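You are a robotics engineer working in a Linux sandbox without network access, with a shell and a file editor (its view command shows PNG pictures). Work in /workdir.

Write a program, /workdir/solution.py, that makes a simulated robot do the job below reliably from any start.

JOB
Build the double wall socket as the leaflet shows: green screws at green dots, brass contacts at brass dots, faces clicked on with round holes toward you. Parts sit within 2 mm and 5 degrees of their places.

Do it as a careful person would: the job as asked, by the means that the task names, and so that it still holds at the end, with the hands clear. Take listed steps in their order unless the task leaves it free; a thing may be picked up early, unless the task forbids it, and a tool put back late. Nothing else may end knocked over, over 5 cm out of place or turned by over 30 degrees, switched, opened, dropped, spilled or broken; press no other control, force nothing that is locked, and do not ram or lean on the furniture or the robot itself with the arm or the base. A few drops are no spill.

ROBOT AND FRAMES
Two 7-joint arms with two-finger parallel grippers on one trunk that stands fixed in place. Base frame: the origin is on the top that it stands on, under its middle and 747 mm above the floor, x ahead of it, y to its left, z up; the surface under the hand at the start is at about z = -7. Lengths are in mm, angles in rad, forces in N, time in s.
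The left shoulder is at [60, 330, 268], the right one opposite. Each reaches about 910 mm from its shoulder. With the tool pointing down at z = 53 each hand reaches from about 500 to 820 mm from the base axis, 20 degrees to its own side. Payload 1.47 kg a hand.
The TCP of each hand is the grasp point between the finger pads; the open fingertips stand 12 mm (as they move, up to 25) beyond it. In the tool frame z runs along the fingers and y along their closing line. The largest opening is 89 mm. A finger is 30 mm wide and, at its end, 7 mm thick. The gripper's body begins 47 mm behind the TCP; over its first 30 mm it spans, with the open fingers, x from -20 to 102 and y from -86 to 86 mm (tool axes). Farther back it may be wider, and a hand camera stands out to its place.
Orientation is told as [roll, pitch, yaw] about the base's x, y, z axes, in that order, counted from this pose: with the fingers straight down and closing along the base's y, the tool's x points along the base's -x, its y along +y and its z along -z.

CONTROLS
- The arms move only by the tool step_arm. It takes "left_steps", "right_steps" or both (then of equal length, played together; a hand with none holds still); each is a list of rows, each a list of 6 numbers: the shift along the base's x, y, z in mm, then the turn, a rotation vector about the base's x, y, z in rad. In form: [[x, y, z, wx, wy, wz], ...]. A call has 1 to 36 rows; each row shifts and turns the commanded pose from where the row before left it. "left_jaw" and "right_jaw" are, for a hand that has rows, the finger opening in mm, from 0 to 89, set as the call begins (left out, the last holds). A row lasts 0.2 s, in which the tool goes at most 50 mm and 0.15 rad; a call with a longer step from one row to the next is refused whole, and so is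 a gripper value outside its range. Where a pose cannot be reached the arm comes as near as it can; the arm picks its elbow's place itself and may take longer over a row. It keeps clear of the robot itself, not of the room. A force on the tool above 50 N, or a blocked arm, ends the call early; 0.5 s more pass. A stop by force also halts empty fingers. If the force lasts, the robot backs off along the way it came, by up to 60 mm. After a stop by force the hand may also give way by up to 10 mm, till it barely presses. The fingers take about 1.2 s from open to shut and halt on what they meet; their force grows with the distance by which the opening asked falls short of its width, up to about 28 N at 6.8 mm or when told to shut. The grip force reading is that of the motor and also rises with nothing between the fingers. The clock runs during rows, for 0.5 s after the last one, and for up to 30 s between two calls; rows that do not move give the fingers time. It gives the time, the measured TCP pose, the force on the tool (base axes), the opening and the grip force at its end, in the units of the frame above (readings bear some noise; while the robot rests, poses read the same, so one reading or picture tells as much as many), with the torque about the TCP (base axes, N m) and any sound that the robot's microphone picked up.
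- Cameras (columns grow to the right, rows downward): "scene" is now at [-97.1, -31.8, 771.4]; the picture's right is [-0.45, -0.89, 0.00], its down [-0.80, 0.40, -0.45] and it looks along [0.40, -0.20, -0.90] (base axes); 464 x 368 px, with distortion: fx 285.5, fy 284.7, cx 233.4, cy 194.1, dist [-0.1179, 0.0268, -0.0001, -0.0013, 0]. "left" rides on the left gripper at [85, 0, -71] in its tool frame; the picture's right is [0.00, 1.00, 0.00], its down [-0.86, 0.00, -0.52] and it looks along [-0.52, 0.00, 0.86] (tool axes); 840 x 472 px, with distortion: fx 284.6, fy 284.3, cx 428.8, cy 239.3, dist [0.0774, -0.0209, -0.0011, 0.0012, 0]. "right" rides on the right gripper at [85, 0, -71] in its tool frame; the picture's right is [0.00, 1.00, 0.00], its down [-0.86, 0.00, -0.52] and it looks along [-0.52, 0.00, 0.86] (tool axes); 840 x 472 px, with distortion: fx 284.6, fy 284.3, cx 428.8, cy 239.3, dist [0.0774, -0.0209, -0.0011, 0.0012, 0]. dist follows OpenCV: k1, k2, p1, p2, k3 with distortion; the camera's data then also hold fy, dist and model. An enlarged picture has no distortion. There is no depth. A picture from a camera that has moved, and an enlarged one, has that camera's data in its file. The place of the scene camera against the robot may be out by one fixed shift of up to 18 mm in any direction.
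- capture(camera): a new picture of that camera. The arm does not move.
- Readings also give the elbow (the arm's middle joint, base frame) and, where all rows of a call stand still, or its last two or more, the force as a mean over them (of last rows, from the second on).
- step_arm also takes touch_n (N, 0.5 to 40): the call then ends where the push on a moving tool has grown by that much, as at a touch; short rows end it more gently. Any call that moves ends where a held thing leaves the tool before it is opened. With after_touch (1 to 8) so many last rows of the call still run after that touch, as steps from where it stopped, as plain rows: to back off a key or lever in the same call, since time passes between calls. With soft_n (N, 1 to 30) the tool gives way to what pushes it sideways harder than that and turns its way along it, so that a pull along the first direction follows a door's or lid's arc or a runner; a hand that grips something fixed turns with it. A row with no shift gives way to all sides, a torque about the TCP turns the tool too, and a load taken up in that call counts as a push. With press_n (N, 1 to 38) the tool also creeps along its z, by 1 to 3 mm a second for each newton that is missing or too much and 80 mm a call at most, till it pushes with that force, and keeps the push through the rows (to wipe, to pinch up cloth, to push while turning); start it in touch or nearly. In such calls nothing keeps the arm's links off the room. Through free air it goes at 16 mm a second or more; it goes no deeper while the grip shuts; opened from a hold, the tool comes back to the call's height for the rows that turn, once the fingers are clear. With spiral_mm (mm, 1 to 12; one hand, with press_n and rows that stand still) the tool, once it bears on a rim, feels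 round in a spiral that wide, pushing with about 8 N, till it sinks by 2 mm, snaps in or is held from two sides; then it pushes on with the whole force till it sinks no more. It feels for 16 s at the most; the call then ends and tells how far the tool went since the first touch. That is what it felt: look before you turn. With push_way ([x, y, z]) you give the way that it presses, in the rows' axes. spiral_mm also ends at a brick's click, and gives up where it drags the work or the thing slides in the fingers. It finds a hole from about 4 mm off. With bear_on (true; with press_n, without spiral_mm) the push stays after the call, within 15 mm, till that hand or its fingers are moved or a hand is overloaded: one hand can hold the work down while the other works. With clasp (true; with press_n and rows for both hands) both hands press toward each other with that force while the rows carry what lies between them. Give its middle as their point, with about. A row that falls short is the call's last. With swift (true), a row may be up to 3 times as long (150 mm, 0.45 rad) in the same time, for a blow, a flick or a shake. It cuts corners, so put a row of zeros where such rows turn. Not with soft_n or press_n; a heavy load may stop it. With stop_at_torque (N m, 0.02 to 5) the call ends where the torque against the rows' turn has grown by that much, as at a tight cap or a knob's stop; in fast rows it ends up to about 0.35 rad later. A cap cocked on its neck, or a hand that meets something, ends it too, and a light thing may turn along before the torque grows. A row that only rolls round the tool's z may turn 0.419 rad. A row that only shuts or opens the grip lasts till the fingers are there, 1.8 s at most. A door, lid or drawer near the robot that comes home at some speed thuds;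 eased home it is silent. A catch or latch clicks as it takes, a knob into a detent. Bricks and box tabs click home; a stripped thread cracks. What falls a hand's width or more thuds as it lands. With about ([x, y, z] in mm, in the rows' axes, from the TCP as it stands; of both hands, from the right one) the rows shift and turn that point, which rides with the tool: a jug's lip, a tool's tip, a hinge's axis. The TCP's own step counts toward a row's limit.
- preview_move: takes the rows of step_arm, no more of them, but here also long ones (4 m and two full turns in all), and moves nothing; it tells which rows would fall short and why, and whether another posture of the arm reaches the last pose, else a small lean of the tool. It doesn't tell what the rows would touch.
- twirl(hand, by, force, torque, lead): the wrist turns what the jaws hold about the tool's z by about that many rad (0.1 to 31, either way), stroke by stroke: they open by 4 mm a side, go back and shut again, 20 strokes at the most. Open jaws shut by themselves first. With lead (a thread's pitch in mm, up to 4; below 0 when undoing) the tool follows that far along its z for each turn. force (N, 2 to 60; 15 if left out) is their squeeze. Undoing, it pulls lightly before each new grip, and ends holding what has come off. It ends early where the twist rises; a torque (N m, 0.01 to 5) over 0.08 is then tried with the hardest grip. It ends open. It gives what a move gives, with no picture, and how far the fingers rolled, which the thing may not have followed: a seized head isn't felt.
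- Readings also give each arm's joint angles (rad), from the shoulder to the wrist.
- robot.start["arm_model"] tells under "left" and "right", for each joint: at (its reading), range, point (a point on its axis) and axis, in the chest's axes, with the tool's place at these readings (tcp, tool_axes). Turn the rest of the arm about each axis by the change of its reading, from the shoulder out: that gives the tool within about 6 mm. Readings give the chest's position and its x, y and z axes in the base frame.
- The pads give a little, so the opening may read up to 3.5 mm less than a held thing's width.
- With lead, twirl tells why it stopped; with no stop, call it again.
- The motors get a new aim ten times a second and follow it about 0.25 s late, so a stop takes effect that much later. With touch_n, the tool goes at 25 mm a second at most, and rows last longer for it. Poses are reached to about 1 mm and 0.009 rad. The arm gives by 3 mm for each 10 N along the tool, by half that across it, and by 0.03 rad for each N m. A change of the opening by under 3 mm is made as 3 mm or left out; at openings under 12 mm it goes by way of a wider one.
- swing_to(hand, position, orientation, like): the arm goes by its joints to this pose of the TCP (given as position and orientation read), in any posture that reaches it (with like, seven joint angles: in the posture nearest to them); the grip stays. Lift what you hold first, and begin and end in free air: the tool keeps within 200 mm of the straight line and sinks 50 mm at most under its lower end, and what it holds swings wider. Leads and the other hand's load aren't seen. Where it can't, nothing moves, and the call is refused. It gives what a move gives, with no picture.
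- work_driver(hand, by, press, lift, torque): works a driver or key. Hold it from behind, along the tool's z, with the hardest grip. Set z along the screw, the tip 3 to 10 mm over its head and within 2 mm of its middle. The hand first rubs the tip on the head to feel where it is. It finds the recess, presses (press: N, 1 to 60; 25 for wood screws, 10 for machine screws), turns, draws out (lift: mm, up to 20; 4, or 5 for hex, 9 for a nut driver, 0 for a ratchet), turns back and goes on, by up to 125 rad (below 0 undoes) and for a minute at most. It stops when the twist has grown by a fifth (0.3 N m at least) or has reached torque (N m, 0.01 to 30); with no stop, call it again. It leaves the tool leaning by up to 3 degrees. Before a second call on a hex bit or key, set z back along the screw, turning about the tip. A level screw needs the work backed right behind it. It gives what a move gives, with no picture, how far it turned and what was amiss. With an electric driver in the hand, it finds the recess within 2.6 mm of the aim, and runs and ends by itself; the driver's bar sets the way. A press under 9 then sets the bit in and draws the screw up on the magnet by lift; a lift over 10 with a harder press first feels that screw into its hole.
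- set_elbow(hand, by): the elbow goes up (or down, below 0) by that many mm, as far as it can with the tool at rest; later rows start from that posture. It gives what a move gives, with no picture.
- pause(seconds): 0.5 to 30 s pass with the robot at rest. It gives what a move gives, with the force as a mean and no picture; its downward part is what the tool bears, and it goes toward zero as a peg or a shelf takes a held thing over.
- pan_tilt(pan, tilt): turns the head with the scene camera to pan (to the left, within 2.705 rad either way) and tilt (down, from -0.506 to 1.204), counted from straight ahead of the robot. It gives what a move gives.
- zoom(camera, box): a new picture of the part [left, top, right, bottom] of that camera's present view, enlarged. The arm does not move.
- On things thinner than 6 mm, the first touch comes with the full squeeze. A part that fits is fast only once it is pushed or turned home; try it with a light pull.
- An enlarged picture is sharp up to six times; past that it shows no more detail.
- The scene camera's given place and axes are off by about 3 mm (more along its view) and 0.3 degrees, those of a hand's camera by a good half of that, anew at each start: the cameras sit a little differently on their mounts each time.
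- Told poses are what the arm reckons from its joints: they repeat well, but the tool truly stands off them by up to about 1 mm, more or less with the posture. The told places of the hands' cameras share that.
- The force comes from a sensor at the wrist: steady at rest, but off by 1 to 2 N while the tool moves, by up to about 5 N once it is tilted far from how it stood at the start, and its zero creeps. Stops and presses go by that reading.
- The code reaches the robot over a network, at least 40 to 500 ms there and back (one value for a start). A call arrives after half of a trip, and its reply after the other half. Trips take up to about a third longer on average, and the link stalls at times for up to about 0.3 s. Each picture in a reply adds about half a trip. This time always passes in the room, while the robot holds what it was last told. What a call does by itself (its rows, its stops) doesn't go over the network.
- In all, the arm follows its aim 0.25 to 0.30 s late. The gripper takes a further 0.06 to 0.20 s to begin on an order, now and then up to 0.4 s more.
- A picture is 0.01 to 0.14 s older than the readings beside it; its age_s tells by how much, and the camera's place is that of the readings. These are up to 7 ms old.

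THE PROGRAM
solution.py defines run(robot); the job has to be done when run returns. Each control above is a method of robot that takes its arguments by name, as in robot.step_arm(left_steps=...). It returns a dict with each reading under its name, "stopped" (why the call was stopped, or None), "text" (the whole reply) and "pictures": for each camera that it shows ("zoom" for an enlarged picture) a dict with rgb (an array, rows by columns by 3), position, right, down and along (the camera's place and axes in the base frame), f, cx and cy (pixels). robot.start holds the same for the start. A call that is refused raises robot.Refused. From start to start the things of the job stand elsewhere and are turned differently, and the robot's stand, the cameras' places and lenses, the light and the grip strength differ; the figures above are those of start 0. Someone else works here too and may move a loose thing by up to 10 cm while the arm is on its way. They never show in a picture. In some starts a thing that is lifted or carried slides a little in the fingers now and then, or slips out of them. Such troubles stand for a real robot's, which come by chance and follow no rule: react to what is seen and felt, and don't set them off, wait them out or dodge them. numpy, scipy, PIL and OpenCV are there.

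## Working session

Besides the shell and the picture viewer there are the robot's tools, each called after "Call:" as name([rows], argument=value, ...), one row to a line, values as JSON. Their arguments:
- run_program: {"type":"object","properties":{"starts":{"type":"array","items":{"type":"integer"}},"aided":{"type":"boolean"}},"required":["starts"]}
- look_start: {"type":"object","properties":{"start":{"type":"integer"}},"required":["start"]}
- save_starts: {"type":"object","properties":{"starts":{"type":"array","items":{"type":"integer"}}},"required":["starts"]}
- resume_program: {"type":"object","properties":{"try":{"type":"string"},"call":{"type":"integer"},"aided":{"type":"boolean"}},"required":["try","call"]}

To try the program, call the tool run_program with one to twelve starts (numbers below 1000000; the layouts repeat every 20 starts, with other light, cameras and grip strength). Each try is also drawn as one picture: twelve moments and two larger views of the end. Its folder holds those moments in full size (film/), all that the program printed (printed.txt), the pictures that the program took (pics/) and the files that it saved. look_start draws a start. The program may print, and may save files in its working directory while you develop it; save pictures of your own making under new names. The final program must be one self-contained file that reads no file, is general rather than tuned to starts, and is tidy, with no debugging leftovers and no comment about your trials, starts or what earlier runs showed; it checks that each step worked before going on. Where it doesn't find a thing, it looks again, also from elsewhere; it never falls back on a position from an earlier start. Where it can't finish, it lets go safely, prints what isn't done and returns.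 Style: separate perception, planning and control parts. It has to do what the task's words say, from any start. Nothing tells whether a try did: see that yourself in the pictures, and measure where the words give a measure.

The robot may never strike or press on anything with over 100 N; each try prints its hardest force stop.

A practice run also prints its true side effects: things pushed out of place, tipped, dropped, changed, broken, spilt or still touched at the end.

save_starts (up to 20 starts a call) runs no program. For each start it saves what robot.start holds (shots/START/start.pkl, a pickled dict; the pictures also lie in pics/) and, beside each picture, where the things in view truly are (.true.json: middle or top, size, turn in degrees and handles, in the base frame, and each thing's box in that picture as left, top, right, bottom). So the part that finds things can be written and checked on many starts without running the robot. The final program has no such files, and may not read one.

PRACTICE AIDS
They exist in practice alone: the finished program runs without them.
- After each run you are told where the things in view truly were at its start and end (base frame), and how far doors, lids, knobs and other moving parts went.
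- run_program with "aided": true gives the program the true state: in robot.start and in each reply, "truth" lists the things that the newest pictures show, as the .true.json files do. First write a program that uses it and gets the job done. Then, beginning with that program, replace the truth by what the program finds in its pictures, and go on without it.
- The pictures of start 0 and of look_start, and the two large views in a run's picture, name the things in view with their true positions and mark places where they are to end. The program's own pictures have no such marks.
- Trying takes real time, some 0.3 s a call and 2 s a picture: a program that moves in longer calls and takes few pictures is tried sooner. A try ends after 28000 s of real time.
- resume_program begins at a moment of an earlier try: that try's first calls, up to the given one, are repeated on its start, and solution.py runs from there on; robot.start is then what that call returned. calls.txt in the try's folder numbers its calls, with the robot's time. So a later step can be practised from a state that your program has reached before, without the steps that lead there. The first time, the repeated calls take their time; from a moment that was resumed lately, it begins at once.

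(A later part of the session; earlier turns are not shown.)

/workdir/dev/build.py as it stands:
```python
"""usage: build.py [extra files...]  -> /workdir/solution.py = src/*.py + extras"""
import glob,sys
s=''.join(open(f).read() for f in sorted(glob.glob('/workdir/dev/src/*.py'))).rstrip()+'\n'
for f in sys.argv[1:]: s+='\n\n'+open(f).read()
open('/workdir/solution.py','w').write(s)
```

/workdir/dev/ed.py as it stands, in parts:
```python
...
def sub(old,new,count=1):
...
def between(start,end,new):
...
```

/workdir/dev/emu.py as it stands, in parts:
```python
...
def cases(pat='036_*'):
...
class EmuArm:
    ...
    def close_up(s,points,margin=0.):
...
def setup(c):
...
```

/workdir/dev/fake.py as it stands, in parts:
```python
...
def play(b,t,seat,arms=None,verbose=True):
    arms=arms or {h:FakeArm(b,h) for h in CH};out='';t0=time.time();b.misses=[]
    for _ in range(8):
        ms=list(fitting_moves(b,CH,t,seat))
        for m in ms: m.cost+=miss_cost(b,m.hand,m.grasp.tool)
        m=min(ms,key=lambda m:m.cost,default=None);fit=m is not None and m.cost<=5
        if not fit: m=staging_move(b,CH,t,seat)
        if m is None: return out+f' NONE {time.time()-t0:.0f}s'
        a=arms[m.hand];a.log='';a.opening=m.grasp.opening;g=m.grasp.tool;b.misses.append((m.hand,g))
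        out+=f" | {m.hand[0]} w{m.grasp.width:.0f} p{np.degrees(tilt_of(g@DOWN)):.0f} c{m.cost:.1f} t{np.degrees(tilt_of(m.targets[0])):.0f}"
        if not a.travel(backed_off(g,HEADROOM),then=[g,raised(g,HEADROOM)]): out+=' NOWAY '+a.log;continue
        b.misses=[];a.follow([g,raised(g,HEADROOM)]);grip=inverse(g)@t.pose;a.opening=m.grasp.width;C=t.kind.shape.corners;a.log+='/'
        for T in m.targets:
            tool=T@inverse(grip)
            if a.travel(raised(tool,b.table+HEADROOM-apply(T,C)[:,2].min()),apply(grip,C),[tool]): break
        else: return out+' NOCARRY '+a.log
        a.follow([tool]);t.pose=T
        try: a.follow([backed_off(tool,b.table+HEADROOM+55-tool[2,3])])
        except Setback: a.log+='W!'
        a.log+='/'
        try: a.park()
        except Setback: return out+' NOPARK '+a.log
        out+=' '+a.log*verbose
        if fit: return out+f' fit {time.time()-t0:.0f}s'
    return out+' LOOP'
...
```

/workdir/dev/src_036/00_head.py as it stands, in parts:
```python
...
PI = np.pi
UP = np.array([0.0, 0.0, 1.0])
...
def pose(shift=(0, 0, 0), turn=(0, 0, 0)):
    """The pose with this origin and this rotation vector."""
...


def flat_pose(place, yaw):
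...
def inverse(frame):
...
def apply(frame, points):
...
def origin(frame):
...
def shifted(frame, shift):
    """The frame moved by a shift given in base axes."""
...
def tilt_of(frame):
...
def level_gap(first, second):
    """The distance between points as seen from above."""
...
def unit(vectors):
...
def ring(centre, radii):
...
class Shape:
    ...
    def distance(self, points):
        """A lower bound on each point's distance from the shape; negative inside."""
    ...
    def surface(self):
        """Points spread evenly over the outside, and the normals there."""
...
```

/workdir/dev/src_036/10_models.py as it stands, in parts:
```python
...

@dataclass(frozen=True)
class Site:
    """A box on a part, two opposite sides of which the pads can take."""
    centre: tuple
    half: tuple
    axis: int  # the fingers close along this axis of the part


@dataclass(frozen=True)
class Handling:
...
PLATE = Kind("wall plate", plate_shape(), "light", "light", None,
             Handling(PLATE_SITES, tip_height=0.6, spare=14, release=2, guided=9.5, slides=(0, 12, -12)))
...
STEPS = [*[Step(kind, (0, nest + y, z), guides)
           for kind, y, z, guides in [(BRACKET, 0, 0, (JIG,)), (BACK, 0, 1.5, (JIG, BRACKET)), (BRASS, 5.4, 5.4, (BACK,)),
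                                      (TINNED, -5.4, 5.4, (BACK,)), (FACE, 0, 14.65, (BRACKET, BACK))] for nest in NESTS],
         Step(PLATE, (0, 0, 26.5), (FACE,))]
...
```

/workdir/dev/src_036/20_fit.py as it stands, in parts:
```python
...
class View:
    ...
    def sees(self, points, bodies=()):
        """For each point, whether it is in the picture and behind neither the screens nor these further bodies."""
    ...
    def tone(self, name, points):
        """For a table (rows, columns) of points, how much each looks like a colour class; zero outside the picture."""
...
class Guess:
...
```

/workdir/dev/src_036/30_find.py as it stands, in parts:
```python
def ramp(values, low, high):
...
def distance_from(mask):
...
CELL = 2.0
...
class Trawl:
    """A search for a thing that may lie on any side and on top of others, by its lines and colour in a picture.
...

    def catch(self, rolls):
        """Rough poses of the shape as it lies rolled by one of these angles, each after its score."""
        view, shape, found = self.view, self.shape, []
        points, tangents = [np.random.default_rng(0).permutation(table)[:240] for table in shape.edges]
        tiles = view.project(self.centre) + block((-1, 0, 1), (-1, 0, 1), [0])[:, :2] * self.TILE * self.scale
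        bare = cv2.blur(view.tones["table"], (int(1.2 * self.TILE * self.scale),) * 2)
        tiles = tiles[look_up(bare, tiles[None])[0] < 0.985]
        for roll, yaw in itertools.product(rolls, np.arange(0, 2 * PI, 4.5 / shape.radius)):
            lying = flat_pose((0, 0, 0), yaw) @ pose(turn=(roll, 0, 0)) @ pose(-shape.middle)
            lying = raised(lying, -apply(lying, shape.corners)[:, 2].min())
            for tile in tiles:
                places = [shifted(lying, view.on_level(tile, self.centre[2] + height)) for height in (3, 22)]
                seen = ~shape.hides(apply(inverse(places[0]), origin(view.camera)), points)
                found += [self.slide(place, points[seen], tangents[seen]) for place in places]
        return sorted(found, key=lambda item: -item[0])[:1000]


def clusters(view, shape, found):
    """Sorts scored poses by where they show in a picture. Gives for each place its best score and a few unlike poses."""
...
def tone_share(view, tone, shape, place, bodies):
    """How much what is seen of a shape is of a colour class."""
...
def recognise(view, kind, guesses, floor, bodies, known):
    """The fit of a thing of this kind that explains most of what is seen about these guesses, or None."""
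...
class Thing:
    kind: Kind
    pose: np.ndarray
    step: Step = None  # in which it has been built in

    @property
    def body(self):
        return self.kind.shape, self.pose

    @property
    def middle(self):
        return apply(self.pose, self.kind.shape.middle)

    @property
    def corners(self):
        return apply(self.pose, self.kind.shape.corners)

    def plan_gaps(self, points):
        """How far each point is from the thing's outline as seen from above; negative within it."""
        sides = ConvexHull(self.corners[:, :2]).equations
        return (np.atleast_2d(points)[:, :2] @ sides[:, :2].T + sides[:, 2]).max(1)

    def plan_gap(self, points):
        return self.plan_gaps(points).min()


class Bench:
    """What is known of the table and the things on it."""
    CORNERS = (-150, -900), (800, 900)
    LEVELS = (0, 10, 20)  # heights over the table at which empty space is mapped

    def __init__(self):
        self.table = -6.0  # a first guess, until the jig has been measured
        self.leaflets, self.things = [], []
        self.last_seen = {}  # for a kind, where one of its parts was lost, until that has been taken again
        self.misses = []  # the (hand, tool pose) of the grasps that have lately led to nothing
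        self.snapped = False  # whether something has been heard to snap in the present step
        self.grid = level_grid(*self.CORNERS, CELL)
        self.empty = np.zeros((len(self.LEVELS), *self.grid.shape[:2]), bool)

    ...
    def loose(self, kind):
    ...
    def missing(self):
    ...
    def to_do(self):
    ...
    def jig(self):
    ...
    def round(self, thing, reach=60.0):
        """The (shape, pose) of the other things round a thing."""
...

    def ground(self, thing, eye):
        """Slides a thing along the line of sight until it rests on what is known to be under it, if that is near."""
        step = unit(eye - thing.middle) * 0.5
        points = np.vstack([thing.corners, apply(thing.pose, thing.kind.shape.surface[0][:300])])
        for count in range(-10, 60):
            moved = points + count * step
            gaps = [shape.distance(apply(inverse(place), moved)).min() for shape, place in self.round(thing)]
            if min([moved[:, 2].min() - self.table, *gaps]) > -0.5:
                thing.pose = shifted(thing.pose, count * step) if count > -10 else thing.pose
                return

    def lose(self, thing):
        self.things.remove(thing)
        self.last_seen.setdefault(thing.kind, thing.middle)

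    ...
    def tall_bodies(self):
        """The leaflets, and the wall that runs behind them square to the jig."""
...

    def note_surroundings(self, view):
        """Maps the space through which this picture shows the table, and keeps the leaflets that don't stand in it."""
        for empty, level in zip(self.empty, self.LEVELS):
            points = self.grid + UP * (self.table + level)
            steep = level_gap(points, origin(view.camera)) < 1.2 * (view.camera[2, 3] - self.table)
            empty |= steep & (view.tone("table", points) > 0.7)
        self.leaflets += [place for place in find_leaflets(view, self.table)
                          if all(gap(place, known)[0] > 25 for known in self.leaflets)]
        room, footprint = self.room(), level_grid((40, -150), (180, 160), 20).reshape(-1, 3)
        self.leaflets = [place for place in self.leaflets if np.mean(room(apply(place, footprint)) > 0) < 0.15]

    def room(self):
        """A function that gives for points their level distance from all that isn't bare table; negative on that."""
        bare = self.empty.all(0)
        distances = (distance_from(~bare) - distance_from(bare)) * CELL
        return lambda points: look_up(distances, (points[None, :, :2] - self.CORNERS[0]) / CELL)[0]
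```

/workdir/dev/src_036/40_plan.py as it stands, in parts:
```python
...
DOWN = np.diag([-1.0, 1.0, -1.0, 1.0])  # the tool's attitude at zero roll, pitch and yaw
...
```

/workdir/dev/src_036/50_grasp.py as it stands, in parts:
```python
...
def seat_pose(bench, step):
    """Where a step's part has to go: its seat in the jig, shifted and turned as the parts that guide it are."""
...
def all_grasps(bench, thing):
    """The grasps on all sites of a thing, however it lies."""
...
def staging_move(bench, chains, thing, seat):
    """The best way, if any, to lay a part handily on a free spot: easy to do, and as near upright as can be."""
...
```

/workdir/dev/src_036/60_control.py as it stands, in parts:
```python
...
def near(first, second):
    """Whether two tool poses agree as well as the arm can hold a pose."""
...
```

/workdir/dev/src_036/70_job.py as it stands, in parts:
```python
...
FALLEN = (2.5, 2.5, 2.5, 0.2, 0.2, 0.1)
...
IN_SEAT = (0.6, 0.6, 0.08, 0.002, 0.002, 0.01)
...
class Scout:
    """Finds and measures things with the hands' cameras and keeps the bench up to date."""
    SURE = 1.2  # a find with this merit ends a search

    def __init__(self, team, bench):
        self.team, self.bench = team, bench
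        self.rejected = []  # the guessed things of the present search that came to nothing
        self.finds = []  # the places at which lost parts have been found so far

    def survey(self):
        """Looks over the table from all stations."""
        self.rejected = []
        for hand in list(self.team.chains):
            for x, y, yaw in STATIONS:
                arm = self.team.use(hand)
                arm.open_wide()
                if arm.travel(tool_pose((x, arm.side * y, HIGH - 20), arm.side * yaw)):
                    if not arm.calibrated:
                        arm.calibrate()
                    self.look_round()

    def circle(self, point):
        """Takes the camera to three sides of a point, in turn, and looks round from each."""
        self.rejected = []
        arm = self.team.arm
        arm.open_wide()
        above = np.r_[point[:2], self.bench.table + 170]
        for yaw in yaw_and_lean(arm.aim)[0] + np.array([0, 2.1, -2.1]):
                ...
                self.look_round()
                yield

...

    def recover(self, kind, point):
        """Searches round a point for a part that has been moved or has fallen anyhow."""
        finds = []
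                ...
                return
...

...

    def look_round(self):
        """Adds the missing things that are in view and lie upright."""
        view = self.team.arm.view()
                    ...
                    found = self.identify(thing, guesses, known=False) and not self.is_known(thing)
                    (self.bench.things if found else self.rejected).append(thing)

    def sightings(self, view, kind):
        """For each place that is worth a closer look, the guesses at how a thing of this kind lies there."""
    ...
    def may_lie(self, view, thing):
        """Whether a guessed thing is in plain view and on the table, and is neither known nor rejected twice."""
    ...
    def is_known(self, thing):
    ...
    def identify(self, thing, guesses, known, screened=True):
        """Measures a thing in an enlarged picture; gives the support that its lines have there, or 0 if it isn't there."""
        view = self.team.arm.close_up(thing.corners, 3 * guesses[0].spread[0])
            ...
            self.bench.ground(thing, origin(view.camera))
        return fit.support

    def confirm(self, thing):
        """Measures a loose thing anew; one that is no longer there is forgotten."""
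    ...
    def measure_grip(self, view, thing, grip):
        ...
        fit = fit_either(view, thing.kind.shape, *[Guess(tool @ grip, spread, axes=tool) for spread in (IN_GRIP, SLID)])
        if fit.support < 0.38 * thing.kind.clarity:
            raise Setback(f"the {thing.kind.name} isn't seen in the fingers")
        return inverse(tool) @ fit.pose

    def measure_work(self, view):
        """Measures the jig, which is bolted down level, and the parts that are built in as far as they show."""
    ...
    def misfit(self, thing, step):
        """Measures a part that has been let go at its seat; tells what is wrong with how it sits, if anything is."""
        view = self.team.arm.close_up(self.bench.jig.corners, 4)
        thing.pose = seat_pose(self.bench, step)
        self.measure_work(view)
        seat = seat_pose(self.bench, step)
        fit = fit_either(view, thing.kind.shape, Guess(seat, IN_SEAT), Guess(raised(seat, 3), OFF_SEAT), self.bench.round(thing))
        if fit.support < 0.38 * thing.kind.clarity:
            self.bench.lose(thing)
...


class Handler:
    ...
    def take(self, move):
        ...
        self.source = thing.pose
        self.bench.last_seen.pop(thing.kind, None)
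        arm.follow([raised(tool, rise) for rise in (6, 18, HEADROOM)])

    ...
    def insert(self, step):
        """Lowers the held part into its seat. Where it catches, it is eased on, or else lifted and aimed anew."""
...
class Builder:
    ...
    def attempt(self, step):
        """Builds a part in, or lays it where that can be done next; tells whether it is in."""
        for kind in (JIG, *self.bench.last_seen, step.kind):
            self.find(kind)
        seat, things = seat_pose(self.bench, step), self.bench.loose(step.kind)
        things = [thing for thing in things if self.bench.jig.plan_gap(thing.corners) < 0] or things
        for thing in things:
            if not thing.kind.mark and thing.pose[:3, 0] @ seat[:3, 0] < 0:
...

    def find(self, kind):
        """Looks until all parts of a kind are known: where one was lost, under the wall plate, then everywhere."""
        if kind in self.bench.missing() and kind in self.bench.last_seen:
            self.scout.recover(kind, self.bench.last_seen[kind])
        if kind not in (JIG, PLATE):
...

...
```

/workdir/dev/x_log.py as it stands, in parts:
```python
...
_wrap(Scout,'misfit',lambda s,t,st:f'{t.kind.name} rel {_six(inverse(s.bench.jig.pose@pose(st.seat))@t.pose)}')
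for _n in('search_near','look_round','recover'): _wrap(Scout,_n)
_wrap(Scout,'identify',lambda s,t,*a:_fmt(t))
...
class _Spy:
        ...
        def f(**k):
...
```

View /workdir/view/a.png

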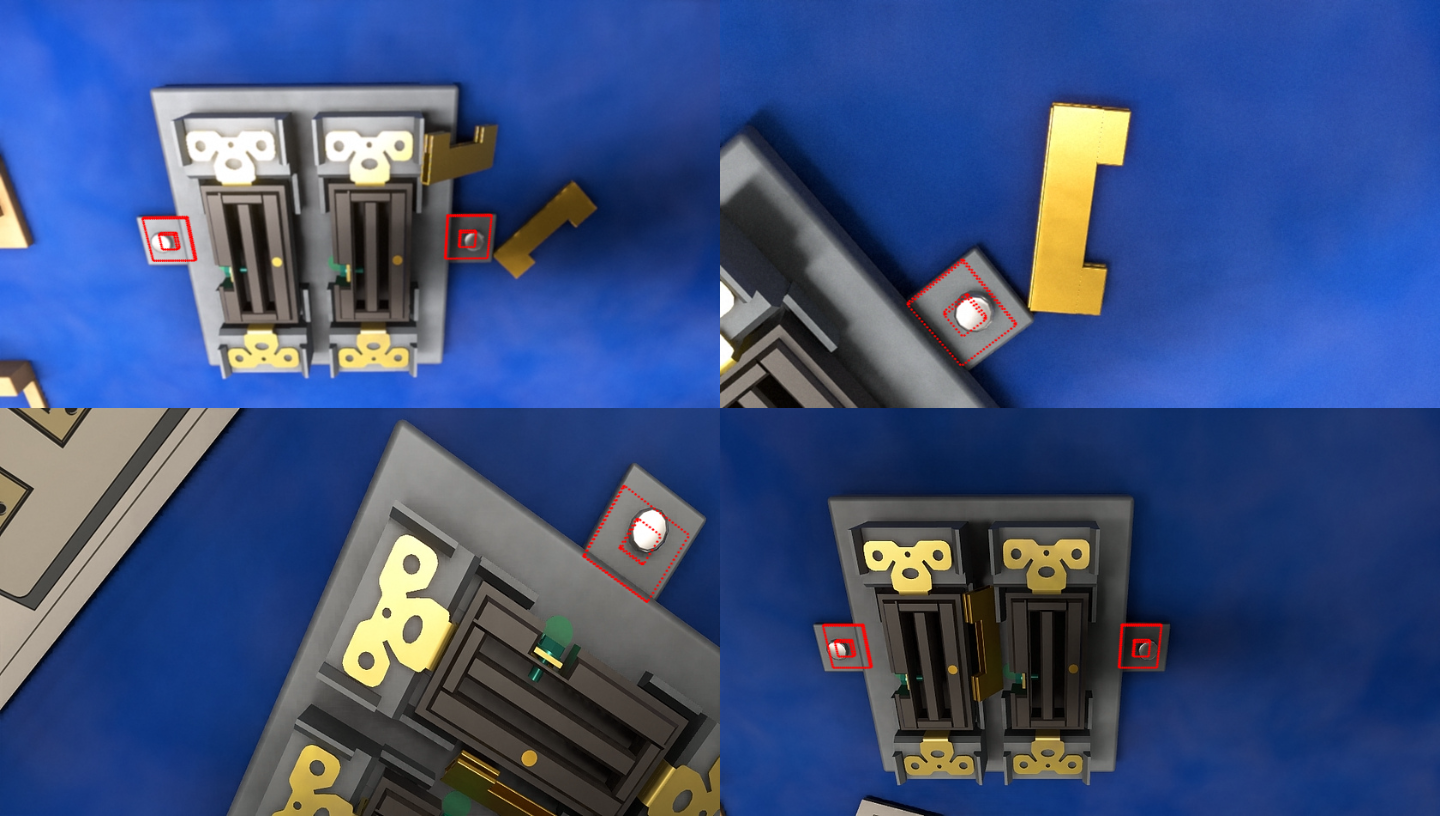

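```bash
cd /workdir/dev; export OMP_NUM_THREADS=1 OPENBLAS_NUM_THREADS=1; cat > e.py <<'E'
from ed import *
sub('''    def catch(self, rolls):
        """Rough poses of the shape as it lies rolled by one of these angles, each after its score."""''','''    def catch(self, rolls, pitches):
        """Rough poses of the shape as it lies rolled and pitched by any of these angles, each after its score."""''')
sub('''        for roll, yaw in itertools.product(rolls, np.arange(0, 2 * PI, 4.5 / shape.radius)):
            lying = flat_pose((0, 0, 0), yaw) @ pose(turn=(roll, 0, 0)) @ pose(-shape.middle)
''','''        for angles in itertools.product(rolls, pitches, np.arange(0, 2 * PI, 4.5 / shape.radius)):
            lying = pose(turn=Rotation.from_euler("xyz", angles).as_rotvec()) @ pose(-shape.middle)
''')
sub('''    def plan_gaps(self, points):''','''    @property
    def skin(self):
        return apply(self.pose, np.vstack([self.kind.shape.corners, self.kind.shape.surface[0][:300]]))

    def plan_gaps(self, points):''')
sub('''class Bench:
''','''@dataclass
class Loss:
    """Where a part was last seen, and where it has seemed to turn up since."""
    point: np.ndarray
    finds: list = field(default_factory=list)


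class Bench:
''')
sub('''        self.last_seen = {}  # for a kind, where one of its parts was lost, until that has been taken again''','''        self.losses = {}  # for a kind, the loss of one of its parts, until that has been taken again''')
sub('self.last_seen.setdefault(thing.kind, thing.middle)','self.losses.setdefault(thing.kind, Loss(np.r_[thing.middle[:2], self.table]))')
sub('self.bench.last_seen.pop','self.bench.losses.pop',2)
sub('*self.bench.last_seen, step','*self.bench.losses, step')
sub('''kind in self.bench.last_seen:
            self.scout.recover(kind, self.bench.last_seen[kind])''','''kind in self.bench.losses:
            self.scout.recover(kind)''')
between('    def ground(self, thing, eye):','    def lose(','''    def clearance(self, thing, shift=0.0):
        """How far a shifted thing is from the table and the other things; negative where it reaches into them."""
        points = thing.skin + shift
        gaps = [shape.distance(apply(inverse(place), points)).min() for shape, place in self.round(thing)]
        return min([points[:, 2].min() - self.table, *gaps])

    def ground(self, thing, eye):
        """Slides a thing along the line of sight until it rests on what is known to be under it, if that is near."""
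        step = unit(eye - thing.middle) * 0.5
        count = next((count for count in range(-10, 60) if self.clearance(thing, count * step) > -0.5), 0)
        if count > -10:
            thing.pose = shifted(thing.pose, count * step)

''')
between('    def note_surroundings(self, view):','        self.leaflets +=','''    def beneath(self, view):
        """The mask of the cells that a camera looks down on steeply."""
        return level_gap(self.grid, origin(view.camera)) < 1.2 * (view.camera[2, 3] - self.table)

    def note_surroundings(self, view):
        """Maps the space through which this picture shows the table, and keeps the leaflets that don't stand in it."""
        for empty, level in zip(self.empty, self.LEVELS):
            empty |= self.beneath(view) & (view.tone("table", self.grid + UP * (self.table + level)) > 0.7)
''')
sub('''    def room(self):''','''    def strays(self, view):
        """The places where this picture shows something unknown, of a part's size, on what has been bare table."""
        points = self.grid + UP * self.table
        covered = self.beneath(view) & (distance_from(~self.empty.all(0)) * CELL > 12) & (view.tone("table", points) < 0.3)
        covered[covered] = view.sees(points[covered], [*[thing.body for thing in self.things], *self.tall_bodies()])
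        covered = cv2.morphologyEx(covered.astype(np.uint8), cv2.MORPH_OPEN, np.ones((3, 3)))
        *_, stats, middles = cv2.connectedComponentsWithStats(covered)
        return [np.r_[self.CORNERS[0] + middle * CELL, self.table]
                for cells, middle in zip(stats[:, cv2.CC_STAT_AREA], middles) if 40 < cells < 3500]

    def room(self):''')
between('    SURE = 1.2','    def survey(self):','''    SURE, LIKELY = 1.42, 1.0  # a find with the first merit ends a search; one with less than the second is passed over

    def __init__(self, team, bench):
        self.team, self.bench = team, bench
        self.rejected = []  # the guessed things of the present search that came to nothing

''')
sub('''        """Takes the camera to three sides of a point, in turn, and looks round from each."""''','''        """Takes the camera to three sides of a point, in turn, looks round from each and gives the picture."""''')
sub('''                self.look_round()
                yield
''','''                yield self.look_round()
''')
between('    def recover(self, kind, point):','    def look_round(self):','''    def recover(self, kind):
        """Searches for a part that has been moved or has fallen anyhow."""
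        loss, finds = self.bench.losses[kind], []
        for view in self.circle(loss.point):
            self.look_into_seat(self.bench.to_do()[0], loss.point)
            if kind not in self.bench.missing():
                return
            finds = sorted([*finds, *self.comb(view, kind, loss)], key=lambda find: -find[0])
            if finds and finds[0][0] > self.SURE:
                break
        for _, thing in finds[:1]:
            self.bench.things.append(thing)
            loss.finds.append(thing.middle)

    def look_into_seat(self, step, point):
        """Adds a step's part if it has fallen from a point into its seat."""
        thing = Thing(step.kind, seat_pose(self.bench, step))
        if step.kind in self.bench.missing() and level_gap(point, thing.middle) < 40:
            self.bench.things.append(thing)
            with suppress(Setback):
                self.misfit(thing, step)

    def comb(self, view, kind, loss):
        """The things in view that may be a lost part, each after its merit.

        What floats, reaches into other things or has been found in vain before has less.
        """
        groups = self.trawl(kind, loss.point, [0] if kind is PLATE else (0, 25, -25, 50, -50))
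        for centre in sorted(self.bench.strays(view), key=lambda place: level_gap(place, loss.point))[:4]:
            groups += self.trawl(kind, centre) if level_gap(centre, loss.point) > 60 else []
        for centre in ring(loss.point, 125)[::3]:
            groups += self.trawl(kind, centre) if all(score < 0.6 for score, _ in groups) else []
        for score, places in sorted(groups, key=lambda group: -group[0])[:6]:
            thing = Thing(kind, places[0])
            merit = self.identify(thing, [Guess(place, FALLEN, 8) for place in places], known=True, screened=False)
            merit += score - 0.3 * ramp(abs(self.bench.clearance(thing)), 2, 8)
            if merit > self.LIKELY and not self.is_known(thing):
                yield merit - 0.15 * sum(level_gap(find, thing.middle) < 15 for find in loss.finds), thing

    def trawl(self, kind, centre, pitches=(0,)):
        """For the places round a centre that look most like a part of this kind, a score and how it may lie there."""
        view = self.team.arm.close_up(centre[None], 75)
        bodies = [thing.body for thing in self.bench.things if thing.plan_gap(centre) < 120]
        rolls = (-20, 0, 20) if kind is PLATE else range(0, 360, 30)
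        found = Trawl(view, kind, centre, bodies).catch(np.radians(rolls), np.radians(pitches))
        return [(score, places) for score, places in clusters(view, kind.shape, found)[:8]
                if self.may_lie(view, Thing(kind, places[0]))
                and view.sees(apply(places[0], kind.shape.corners), self.bench.tall_bodies()).mean() > 0.9]

''')
sub('''        """Adds the missing things that are in view and lie upright."""''','''        """Takes a picture, adds the missing things that lie upright in it, and returns it."""''')
sub('''                    (self.bench.things if found else self.rejected).append(thing)
''','''                    (self.bench.things if found else self.rejected).append(thing)
        return view
''')
sub('''gives the support that its lines have there, or 0 if it isn't there."""''','''tells how well its lines and colour show, or 0 if it isn't there."""''')
sub('''        return fit.support

    def confirm''','''        own, bare = [tone_share(view, tone, *thing.body, []) for tone in (thing.kind.proof, "table")]
        return fit.support + 0.3 * (own - bare)

    def confirm''')
sub('''        if fit.support < 0.38 * thing.kind.clarity:
            self.bench.lose(thing)''','''        if fit.support < 0.48 * thing.kind.clarity:
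            self.bench.lose(thing)''')
sub('''        seat, things = seat_pose(self.bench, step), self.bench.loose(step.kind)
        things = [thing for thing in things if self.bench.jig.plan_gap(thing.corners) < 0] or things
''','''        seat, things = seat_pose(self.bench, step), self.choice(step.kind)
''')
sub('''    def find(self, kind):''','''    def choice(self, kind):
        """The parts of a kind that may come next: first one that lies on the jig, then one that has been found again."""
        things = self.bench.loose(kind)
        on_jig = [thing for thing in things if self.bench.jig.plan_gap(thing.corners) < 0]
        return on_jig or (things[-1:] if kind in self.bench.losses else things)

    def find(self, kind):''')
E
python3 e.py
cat > emu2.py <<'E'
from emu import *
part=int(sys.argv[1]);only=sys.argv[2:]
C=cases();runs=sorted({c['run'] for c in C})
for c in C:
    if not c['fresh'] or (f"{c['run'][-3:]}:{c['call']}" not in only if only else runs.index(c['run'])%2!=part): continue
    b,arms,kind,t=setup(c);finds=[];t0=time.time();ns=[]
    for a,arm in enumerate(arms):
        s=Scout(types.SimpleNamespace(arm=arm,chains=CH),b);loss=b.losses[kind]=Loss(np.r_[c['point'][:2],b.table]);b.note_surroundings(arm.wide)
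        s.look_into_seat(b.to_do()[0],loss.point)
        if kind not in b.missing(): finds=[(9,b.things[-1])];break
        ns.append(len(b.strays(arm.wide)))
        finds=sorted([*finds,*s.comb(arm.wide,kind,loss)],key=lambda f:-f[0])
        if finds and finds[0][0]>s.SURE: break
    print(c['run'][-3:],c['call'],kind.name[:6],f'{a+1}/{len(arms)}',ns,f'{time.time()-t0:.0f}s',t and t.get('tilt'),' '.join(f"{m:.2f}:e{np.linalg.norm(th.middle-t['centre']) if t else -1:.0f}t{np.degrees(tilt_of(th.pose)):.0f}" for m,th in finds[:3]),flush=True)
E
python3 emu2.py 0 > emu2_0.txt 2>&1 & python3 emu2.py 1 > emu2_1.txt 2>&1; wait; cat emu2_?.txt | paste -sd'|'
```

```text
Still running in the background as job /tmp/bash_jobs.1000/d34caccb90dd (pid 10577).
```

```bash
cat /tmp/bash_jobs.1000/d34caccb90dd/stdout /tmp/bash_jobs.1000/d34caccb90dd/stderr
```

```text
120 148 bracke 3/3 [2, 3, 2] 150s 96 1.24:e1t84 1.23:e1t84 1.18:e1t84|120 219 bracke 3/3 [0, 2, 2] 106s 120 1.29:e1t61 1.22:e1t61 1.21:e1t61|120 320 back 1/1 [1] 15s 0 1.44:e1t0 1.36:e1t0 1.02:e14t108|120 403 brass  1/1 [1] 14s 90 1.71:e4t81 1.17:e81t146 1.09:e123t125|120 449 brass  1/3 [0] 15s 90 1.53:e1t90|120 546 brass  1/1 [1] 10s 0 1.58:e1t0 1.52:e51t90|120 579 brass  1/1 [1] 13s 83 1.64:e6t97 1.56:e37t90|120 617 brass  1/1 [2] 12s 90 1.81:e86t92 1.76:e86t90 1.60:e7t93|120 645 brass  1/1 [2] 8s 90 1.56:e100t85 1.56:e2t85 1.55:e5t85|122 103 wall p 1/2 [3] 21s 11 1.60:e1t11|122 163 wall p 1/1 [1] 5s 0 1.89:e0t0|122 210 bracke 1/1 [] 0s 177 9.00:e1t3|122 261 back 1/1 [1] 19s 0 1.68:e0t0 1.30:e30t90 1.27:e14t90|122 287 back 1/1 [1] 23s 180 1.48:e1t180 1.23:e11t103 1.14:e28t72|122 369 back 2/3 [1, 0] 43s 36 1.54:e1t36 1.37:e29t76 1.32:e1t36|122 423 back 1/1 [1] 36s 180 1.19:e4t156 1.04:e49t111 1.03:e143t124|122 461 back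 3/3 [1, 1, 1] 51s 23 1.67:e1t22 1.35:e1t22 1.00:e33t99|122 600 tinned 1/2 [] 0s 0 9.00:e1t0|124 116 wall p 1/1 [1] 16s 10 1.72:e1t10|124 202 back 1/1 [1] 13s 0 1.78:e1t0 1.31:e27t90 1.24:e11t90|124 231 back 1/1 [1] 11s 0 1.68:e1t0 1.14:e38t76 1.06:e12t78|124 263 back 1/1 [0] 17s 0 1.79:e1t0 1.15:e10t0 1.10:e70t110|124 283 back 1/1 [1] 20s 0 1.80:e1t0 1.78:e1t0 1.15:e16t90|124 303 back 1/2 [0] 21s 25 1.54:e1t25 1.09:e18t96 1.09:e10t143|124 346 back 1/1 [2] 18s 0 1.61:e1t0 1.20:e23t93 1.09:e207t34|124 405 brass  1/1 [1] 14s 77 1.67:e1t78 1.63:e1t79|124 471 brass  1/1 [2] 11s 90 1.71:e1t90 1.27:e13t162|124 513 brass  1/1 [1] 8s 90 1.77:e2t89|124 581 brass  1/1 [2] 10s 0 1.54:e0t0|124 620 tinned 1/2 [0] 21s 0 1.47:e6t164|124 778 wall p 1/1 [1] 6s 0 1.84:e1t0 1.48:e1t0|124 803 wall p 1/1 [2] 8s 10 1.89:e1t10|126 95 bracke 2/2 [1, 0] 114s 169 1.55:e1t11 1.29:e1t11 1.28:e1t11|126 167 bracke 1/1 [1] 31s 180 1.59:e1t0|126 207 back 1/1 [1] 20s 0 1.43:e1t0 1.00:e58t90|126 268 brass  1/1 [0] 13s 0 1.42:e1t0|126 321 brass  1/1 [0] 13s 0 1.45:e1t0|121 311 tinned 1/1 [0] 11s 68 1.53:e4t77 1.32:e127t86 1.14:e118t90|121 372 tinned 1/3 [1] 26s 90 1.63:e0t96|121 455 tinned 1/1 [1] 3s 0 1.85:e2t0|121 503 face 1/1 [1] 13s 0 1.46:e6t179 1.27:e27t100|121 563 face 1/1 [2] 18s 180 1.87:e1t180 1.26:e5t180|121 641 face 2/2 [1, 1] 43s 0 1.72:e1t0 1.03:e104t120|121 701 face 1/1 [1] 16s 180 1.80:e1t180 1.26:e127t107 1.03:e106t91|121 773 face 1/1 [1] 17s 0 1.72:e1t0 1.70:e1t0 1.01:e12t109|121 886 wall p 1/1 [1] 5s 0 1.80:e1t0|123 121 bracke 1/1 [1] 30s 180 1.65:e1t0|123 147 bracke 1/1 [] 0s 170 9.00:e1t9|123 250 back 1/1 [2] 19s 0 1.77:e1t0 1.23:e28t90 1.05:e47t87|123 336 brass  1/1 [0] 12s 33 1.61:e1t33|125 99 bracke 3/3 [2, 1, 2] 129s 120 1.22:e1t61 1.19:e1t61 1.07:e1t61|125 234 bracke 3/3 [2, 2, 1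] 77s 120 1.41:e1t61 1.19:e1t61 1.16:e1t61|125 352 bracke 1/1 [1] 61s 176 1.47:e1t4|125 504 face 1/1 [1] 8s 0 1.68:e1t0|125 528 face 1/1 [1] 11s None 1.91:e-1t180 1.41:e-1t180 1.32:e-1t180|125 581 face 1/1 [] 0s None 9.00:e-1t0|125 640 face 1/1 [2] 15s None 2.00:e-1t180|125 669 face 1/1 [1] 11s 180 1.94:e1t180 1.16:e11t180|125 700 face 1/1 [1] 12s 180 1.93:e1t180 1.92:e1t180|125 862 face 1/1 [0] 8s 180 |127 102 wall p 1/1 [1] 5s 0 1.84:e1t0|127 122 bracke 1/1 [] 0s 174 9.00:e2t6|127 176 bracke 2/2 [2, 1] 97s 120 1.36:e1t61 1.32:e1t61 1.27:e1t61|127 237 bracke 1/1 [1] 25s 180 1.60:e2t0|127 277 back 2/2 [1, 1] 25s 90 1.57:e2t90 1.16:e9t94|127 319 back 1/1 [0] 22s 0 1.68:e1t1 1.27:e21t89 1.25:e22t90|127 347 back 1/1 [1] 26s 13 1.66:e1t13 1.63:e1t13 1.27:e19t57|127 478 tinned 1/1 [0] 11s 0 1.69:e2t0 1.25:e133t90 1.01:e117t45|127 508 tinned 2/2 [0] 16s 17 9.00:e58t6
```

```bash
cd /workdir/dev; export OMP_NUM_THREADS=1 OPENBLAS_NUM_THREADS=1; cat > e.py <<'E'
from ed import *
sub('''            self.bench.things.append(thing)
            with suppress(Setback):
                self.misfit(thing, step)
''','''            view = self.team.arm.close_up(self.bench.jig.corners, 4)
            self.measure_work(view)
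            thing.pose = seat_pose(self.bench, step)
            if recognise(view, step.kind, [Guess(thing.pose, IN_SEAT)], None, self.bench.round(thing), known=True):
                self.bench.things.append(thing)
''')
sub('SURE, LIKELY = 1.42, 1.0','SURE, LIKELY = 1.5, 1.0')
E
python3 e.py
cat >> emu2.py <<'E'
    if only and finds:
        th=finds[0][1];seat=seat_pose(b,b.to_do()[0])
        if th not in b.things: b.things.append(th)
        m=staging_move(b,CH,th,seat);print('   ',six(inverse(b.jig.pose)@th.pose).round(),len(list(all_grasps(b,th))),m and (m.hand,six(m.grasp.tool@DOWN).round(),m.grasp.width,m.grasp.opening,round(m.cost,1),six(m.targets[0]).round()))
        pickle.dump((b.table,b.leaflets,b.empty,[(t.kind.name,t.pose,t.step and STEPS.index(t.step)) for t in b.things]),open(f"st_{c['run'][-3:]}_{c['call']}.pkl",'wb'))
E
python3 emu2.py 0 127:508 123:336 & python3 emu2.py 0 120:449 122:600 121:372; wait
```

```text
123 336 brass  1/1 [0] 13s 33 1.61:e1t33
120 449 brass  1/3 [0] 13s 90 1.53:e1t90
    [-33.  63.   7. -90.  50.  87.] 77 ('left', array([248., -94.,  23.,  -0.,  45.,  77.]), 17.5, 29.5, np.float64(4.0), array([ 275.,   57.,   -7.,  -90.,    0., -145.]))
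121 372 tinned 1/3 [1] 29s 90 1.63:e0t96
    [  -8.    3.    1.  -33.    0. -179.] 0 None
127 508 tinned 2/2 [0, 0] 42s 17 1.50:e1t19 1.34:e241t128 1.23:e52t109
    [ -22. -119.   -8.   96.    0.    0.] 100 ('left', array([219., -84.,  18.,   0.,   0.,  86.]), 48, 60, np.float64(2.9), array([ 311., -341.,   -3.,   90.,    0.,   -4.]))
122 600 tinned 1/2 [] 0s 0 9.00:e1t0
    [ -10.  -32.   13.    0.  -19. -180.] 2 ('left', array([313., -63.,  54.,  -0.,  19.,  -8.]), 4, 16, np.float64(-0.4), array([320., 100.,  -6.,   0.,   0.,  82.]))
    [ 1. 20.  5.  0.  0.  0.] 4 ('left', array([ 304.,  -32.,   44.,   -0.,   15., -101.]), 48, 52.5, np.float64(1.2), array([360., 150.,  -9.,   0.,   0., -11.]))
```

```bash
cd /workdir/dev; sed -i "s/^for _n in('search_near','look_round','recover'): _wrap(Scout,_n)/for _n in('search_near','look_round'): _wrap(Scout,_n)\n_rc0=Scout.recover;Scout.recover=lambda s,k,p:_rc0(s,k);_wrap(Scout,'recover',lambda s,k,p:' '.join(map(_fmt,s.bench.loose(k))));_rc1=Scout.recover;Scout.recover=lambda s,k:_rc1(s,k,s.bench.losses[k].point)/" x_log.py; python3 build.py x_log.py x_slip.py; python3 -c "import sys; sys.path.insert(0,'/workdir'); import solution"
```

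```text
(no output)
```

Call:
run_program(starts=[128,129,130,131,132,133,134,135], aided=true)

```text
start 128: the program ran to its end; ended at 2279 s after 947 calls; force stops 0; side effects: none; picture: runs/037_start128/film.png
truly, at the start (base frame, mm): socket bracket middle [197.0, 174.0, 9.0], turned -3.0 degrees; socket back middle [390.0, 343.0, 7.0], turned 95.0 degrees; socket bracket middle [308.0, 239.0, 9.0], turned -168.0 degrees; socket back middle [391.0, 70.0, 7.0], turned -121.0 degrees; wall plate middle [269.0, -321.0, 1.0], turned 154.0 degrees; socket face middle [51.0, -207.0, 8.0], turned -163.0 degrees; socket face middle [148.0, 71.0, 8.0], turned -144.0 degrees; leaflet middle [564.0, 28.0, 131.0], turned -107.0 degrees; zinc bracket middle [372.0, -446.0, 9.0], turned 7.0 degrees; zinc bracket middle [257.0, -447.0, 9.0], turned 80.0 degrees; zinc bracket middle [366.0, -535.0, 9.0], turned -179.0 degrees
truly, at the end (base frame, mm): socket bracket middle [274.0, -6.0, 21.0], turned -7.0 degrees; socket back middle [282.0, 45.0, 20.0], turned -7.0 degrees; socket bracket middle [282.0, 45.0, 21.0], turned -7.0 degrees; socket back middle [274.0, -6.0, 20.0], turned -7.0 degrees; brass contact middle [275.0, -1.0, 25.0], turned -7.0 degrees; tinned contact middle [273.0, -11.0, 25.0], turned -7.0 degrees; wall plate middle [449.0, -267.0, 13.0], turned 34.0 degrees; socket face middle [331.0, 249.0, 8.0], turned 127.0 degrees; socket face middle [282.0, 45.0, 35.0], turned -7.0 degrees; zinc bracket middle [332.0, -692.0, 9.0], turned -13.0 degrees; zinc bracket middle [311.0, -866.0, 9.0], turned 167.0 degrees; bare zinc bracket middle [347.0, -614.0, 9.0], turned -4.0 degrees; zinc bracket middle [177.0, -449.0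, 9.0], turned -86.0 degrees
Stopped: a face could not be built in. Not built in: face, wall plate.
calls 947 views 276 real 2886 cpu 645

start 129: the program ran to its end; ended at 1811 s after 795 calls; force stops 0; side effects: none; picture: runs/037_start129/film.png
truly, at the start (base frame, mm): socket bracket middle [176.0, 26.0, 0.0], turned 52.0 degrees; socket back middle [399.0, 102.0, -2.0], turned -14.0 degrees; brass contact middle [298.0, -181.0, 5.0], turned 10.0 degrees; tinned contact middle [308.0, -240.0, 5.0], turned 10.0 degrees; socket bracket middle [140.0, 207.0, 0.0], turned -158.0 degrees; socket back middle [429.0, -106.0, -2.0], turned 120.0 degrees; brass contact middle [303.0, -211.0, 5.0], turned 10.0 degrees; tinned contact middle [313.0, -270.0, 5.0], turned 10.0 degrees; wall plate middle [424.0, -174.0, 11.0], turned -123.0 degrees; socket face middle [263.0, -383.0, -1.0], turned -100.0 degrees; socket face middle [424.0, 2.0, -1.0], turned -19.0 degrees; leaflet middle [623.0, -47.0, 123.0], turned -85.0 degrees; zinc bracket middle [411.0, -476.0, 0.0], turned 92.0 degrees; zinc bracket middle [527.0, -440.0, 0.0], turned 24.0 degrees; zinc bracket middle [333.0, -495.0, 0.0], turned -74.0 degrees; zinc bracket middle [548.0, -527.0, 0.0], turned -162.0 degrees
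truly, at the end (base frame, mm): socket bracket middle [296.0, 3.0, 12.0], turned 10.0 degrees; socket back middle [399.0, 102.0, -2.0], turned -14.0 degrees; brass contact middle [298.0, -181.0, 5.0], turned 10.0 degrees; tinned contact middle [308.0, -240.0, 5.0], turned 10.0 degrees; socket bracket middle [230.0, 131.0, 0.0], turned -125.0 degrees; socket back middle [429.0, -106.0, -2.0], turned 120.0 degrees; brass contact middle [303.0, -211.0, 5.0], turned 10.0 degrees; tinned contact middle [313.0, -270.0, 5.0], turned 10.0 degrees; wall plate middle [461.0, 330.0, -7.0], turned -80.0 degrees; socket face middle [263.0, -383.0, -1.0], turned -100.0 degrees; socket face middle [424.0, 2.0, -1.0], turned -19.0 degrees
Stopped: a bracket could not be built in. Not built in: bracket, back, back, brass contact, brass contact, tinned contact, tinned contact, face, face, wall plate.
calls 795 views 245 real 2510 cpu 622

start 130: the program ran to its end; ended at 902 s after 406 calls; force stops 0; side effects: none; picture: runs/037_start130/film.png
truly, at the start (base frame, mm): socket bracket middle [289.0, 355.0, 1.0], turned 15.0 degrees; socket back middle [415.0, 334.0, -1.0], turned -38.0 degrees; socket bracket middle [245.0, 461.0, 1.0], turned 173.0 degrees; socket back middle [327.0, 585.0, -1.0], turned 108.0 degrees; wall plate middle [171.0, -188.0, 7.0], turned -130.0 degrees; socket face middle [350.0, -193.0, 0.0], turned 77.0 degrees; socket face middle [398.0, 545.0, 0.0], turned -117.0 degrees; leaflet middle [595.0, 104.0, 124.0], turned -95.0 degrees; zinc bracket middle [404.0, -281.0, 1.0], turned 9.0 degrees
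truly, at the end (base frame, mm): socket bracket middle [501.0, 491.0, 1.0], turned 174.0 degrees; socket back middle [415.0, 334.0, -1.0], turned -38.0 degrees; socket bracket middle [280.0, 320.0, 1.0], turned 130.0 degrees; socket back middle [327.0, 585.0, -1.0], turned 108.0 degrees; wall plate middle [171.0, -188.0, 7.0], turned -130.0 degrees; socket face middle [398.0, 545.0, 0.0], turned -117.0 degrees; leaflet middle [595.0, 104.0, 124.0], turned -95.0 degrees
Stopped: a bracket could not be built in. Not built in: bracket, bracket, back, back, brass contact, brass contact, tinned contact, tinned contact, face, face, wall plate.
calls 406 views 165 real 1783 cpu 492

start 131: the program ran to its end; ended at 2369 s after 1079 calls; force stops 0; side effects: none; picture: runs/037_start131/film.png
truly, at the start (base frame, mm): socket bracket middle [146.0, 201.0, 4.0], turned 39.0 degrees; socket back middle [382.0, 433.0, 1.0], turned 137.0 degrees; socket bracket middle [335.0, 301.0, 4.0], turned 180.0 degrees; socket back middle [369.0, 147.0, 1.0], turned 126.0 degrees; tinned contact middle [260.0, -184.0, 8.0], turned 3.0 degrees; wall plate middle [269.0, -320.0, 8.0], turned -107.0 degrees; socket face middle [353.0, -242.0, 3.0], turned 6.0 degrees; leaflet middle [588.0, 136.0, 126.0], turned -89.0 degrees; zinc bracket middle [401.0, -364.0, 4.0], turned 28.0 degrees
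truly, at the end (base frame, mm): socket bracket middle [277.0, 37.0, 16.0], turned 4.0 degrees; socket back middle [273.0, 89.0, 15.0], turned 4.0 degrees; brass contact middle [276.0, 42.0, 20.0], turned 4.0 degrees; tinned contact middle [276.0, 31.0, 20.0], turned 4.0 degrees; socket bracket middle [274.0, 88.0, 16.0], turned 3.0 degrees; socket back middle [276.0, 37.0, 15.0], turned 3.0 degrees; wall plate middle [571.0, -209.0, -4.0], turned 3.0 degrees; socket face middle [273.0, 89.0, 29.0], turned 4.0 degrees; socket face middle [298.0, 289.0, 3.0], turned -41.0 degrees
Stopped: a face could not be built in. Not built in: face, wall plate.
calls 1079 views 311 real 3251 cpu 789

start 132: the program ran to its end; ended at 2447 s after 1133 calls; force stops 0; side effects: none; picture: runs/037_start132/film.png
truly, at the start (base frame, mm): socket bracket middle [383.0, 338.0, 4.0], turned -5.0 degrees; socket back middle [461.0, 397.0, 2.0], turned 18.0 degrees; brass contact middle [275.0, 73.0, 9.0], turned -9.0 degrees; tinned contact middle [266.0, 14.0, 9.0], turned -9.0 degrees; socket bracket middle [355.0, 460.0, 4.0], turned -154.0 degrees; brass contact middle [270.0, 44.0, 9.0], turned -9.0 degrees; tinned contact middle [261.0, -16.0, 9.0], turned -9.0 degrees; wall plate middle [199.0, -123.0, 9.0], turned -35.0 degrees; socket face middle [423.0, -141.0, 3.0], turned -102.0 degrees; socket face middle [291.0, 583.0, 3.0], turned -178.0 degrees; leaflet middle [658.0, 175.0, 126.0], turned -98.0 degrees; zinc bracket middle [407.0, -246.0, 4.0], turned 5.0 degrees; zinc bracket middle [273.0, -216.0, 4.0], turned 70.0 degrees
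truly, at the end (base frame, mm): socket bracket middle [324.0, 196.0, 16.0], turned -9.0 degrees; socket back middle [332.0, 248.0, 15.0], turned -9.0 degrees; brass contact middle [323.0, 201.0, 20.0], turned -9.0 degrees; tinned contact middle [322.0, 191.0, 20.0], turned 171.0 degrees; socket bracket middle [333.0, 247.0, 16.0], turned -9.0 degrees; socket back middle [323.0, 196.0, 15.0], turned -9.0 degrees; brass contact middle [333.0, 253.0, 20.0], turned -9.0 degrees; tinned contact middle [331.0, 243.0, 20.0], turned -9.0 degrees; wall plate middle [199.0, -123.0, 9.0], turned -35.0 degrees; socket face middle [332.0, 248.0, 30.0], turned -9.0 degrees; socket face middle [373.0, 472.0, 3.0], turned -9.0 degrees; zinc bracket middle [187.0, -870.0, 4.0], turned -107.0 degrees; zinc bracket middle [328.0, -745.0, 4.0], turned -19.0 degrees; zinc bracket middle [331.0, -664.0, 4.0], turned 165.0 degrees; bare zinc bracket middle [311.0, -823.0, 4.0], turned 162.0 degrees
Stopped: a face could not be built in. Not built in: face, wall plate.
calls 1133 views 390 real 3103 cpu 665

start 133: the program ran to its end; ended at 2685 s after 1141 calls; force stops 0; side effects: none; picture: runs/037_start133/film.png
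truly, at the start (base frame, mm): socket bracket middle [132.0, 43.0, 6.0], turned -9.0 degrees; socket back middle [418.0, -92.0, 4.0], turned -82.0 degrees; brass contact middle [199.0, -203.0, 11.0], turned -13.0 degrees; tinned contact middle [185.0, -261.0, 11.0], turned -13.0 degrees; socket bracket middle [270.0, 119.0, 6.0], turned -160.0 degrees; socket back middle [410.0, -3.0, 4.0], turned 15.0 degrees; brass contact middle [192.0, -232.0, 11.0], turned -13.0 degrees; tinned contact middle [178.0, -290.0, 11.0], turned -13.0 degrees; wall plate middle [248.0, -421.0, 17.0], turned -59.0 degrees; socket face middle [2.0, -169.0, 5.0], turned -129.0 degrees; socket face middle [437.0, 126.0, 5.0], turned -174.0 degrees; leaflet middle [577.0, -127.0, 128.0], turned -104.0 degrees; zinc bracket middle [334.0, -509.0, 6.0], turned 1.0 degrees; zinc bracket middle [289.0, -620.0, 6.0], turned 175.0 degrees
truly, at the end (base frame, mm): 
Stopped: a face could not be built in. Not built in: face, wall plate.
calls 1141 views 411 real 3556 cpu 859

start 134: the program ran to its end; ended at 1858 s after 1130 calls; force stops 1, the hardest at 50 N; side effects: none; picture: runs/037_start134/film.png
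truly, at the start (base frame, mm): socket bracket middle [176.0, 39.0, 8.0], turned 9.0 degrees; socket back middle [481.0, 73.0, 5.0], turned 136.0 degrees; brass contact middle [246.0, -226.0, 12.0], turned -10.0 degrees; tinned contact middle [235.0, -285.0, 12.0], turned -10.0 degrees; socket bracket middle [204.0, 156.0, 8.0], turned -163.0 degrees; socket back middle [436.0, -141.0, 5.0], turned -158.0 degrees; brass contact middle [241.0, -256.0, 12.0], turned -10.0 degrees; tinned contact middle [230.0, -315.0, 12.0], turned -10.0 degrees; wall plate middle [352.0, -308.0, 18.0], turned -76.0 degrees; socket face middle [102.0, -244.0, 7.0], turned -41.0 degrees; socket face middle [434.0, 292.0, 7.0], turned 95.0 degrees; leaflet middle [627.0, -49.0, 130.0], turned -103.0 degrees; zinc bracket middle [373.0, -548.0, 8.0], turned 4.0 degrees; zinc bracket middle [252.0, -542.0, 8.0], turned 72.0 degrees; zinc bracket middle [362.0, -637.0, 8.0], turned 178.0 degrees
truly, at the end (base frame, mm): socket bracket middle [307.0, -53.0, 20.0], turned -10.0 degrees; socket back middle [308.0, -48.0, 22.0], turned -10.0 degrees; brass contact middle [309.0, -45.0, 28.0], turned -10.0 degrees; tinned contact middle [307.0, -55.0, 25.0], turned -10.0 degrees; socket bracket middle [297.0, -104.0, 20.0], turned -10.0 degrees; socket back middle [298.0, -105.0, 19.0], turned -10.0 degrees; brass contact middle [299.0, -100.0, 24.0], turned -10.0 degrees; tinned contact middle [297.0, -111.0, 24.0], turned -10.0 degrees; wall plate middle [352.0, -308.0, 18.0], turned -76.0 degrees; socket face middle [296.0, -77.0, 40.0], turned -12.0 degrees; socket face middle [308.0, -52.0, 36.0], turned -10.0 degrees; zinc bracket middle [172.0, -533.0, 8.0], turned -94.0 degrees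; zinc bracket middle [252.0, -542.0, 8.0], turned 72.0 degrees; zinc bracket middle [320.0, -792.0, 8.0], turned -16.0 degrees; bare zinc bracket middle [339.0, -714.0, 8.0], turned -7.0 degrees; zinc bracket middle [362.0, -637.0, 8.0], turned 178.0 degrees
Stopped: a face could not be built in. Not built in: face, wall plate.
calls 1130 views 657 real 3156 cpu 813

start 135: the program ran to its end; ended at 1799 s after 959 calls; force stops 0; side effects: ws bracket2 is still touched; picture: runs/037_start135/film.png
truly, at the start (base frame, mm): socket bracket middle [244.0, 313.0, 6.0], turned 31.0 degrees; socket back middle [361.0, 293.0, 3.0], turned -4.0 degrees; socket bracket middle [337.0, 388.0, 6.0], turned 176.0 degrees; socket back middle [490.0, 364.0, 3.0], turned 8.0 degrees; wall plate middle [196.0, -148.0, 17.0], turned 29.0 degrees; socket face middle [219.0, -126.0, 5.0], turned -20.0 degrees; leaflet middle [622.0, 49.0, 128.0], turned -107.0 degrees; zinc bracket middle [317.0, -223.0, 6.0], turned 7.0 degrees
truly, at the end (base frame, mm): socket bracket middle [331.0, 213.0, 18.0], turned -11.0 degrees; socket back middle [361.0, 293.0, 3.0], turned -4.0 degrees; brass contact middle [265.0, 43.0, 10.0], turned -11.0 degrees; tinned contact middle [255.0, -17.0, 10.0], turned -11.0 degrees; socket bracket middle [119.0, 701.0, 359.0], turned -180.0 degrees; socket back middle [490.0, 364.0, 3.0], turned 8.0 degrees; brass contact middle [245.0, 16.0, 10.0], turned -11.0 degrees; tinned contact middle [244.0, -45.0, 10.0], turned -11.0 degrees; wall plate middle [450.0, 511.0, -2.0], turned -101.0 degrees; socket face middle [219.0, -126.0, 5.0], turned -20.0 degrees; zinc bracket middle [292.0, -697.0, 6.0], turned 163.0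 degrees; zinc bracket middle [286.0, -778.0, 6.0], turned -21.0 degrees; zinc bracket middle [140.0, -896.0, 6.0], turned -109.0 degrees; bare zinc bracket middle [265.0, -855.0, 6.0], turned 160.0 degrees
Stopped: a bracket could not be built in. Not built in: bracket, back, back, brass contact, brass contact, tinned contact, tinned contact, face, face, wall plate.
calls 959 views 590 real 3160 cpu 821
```

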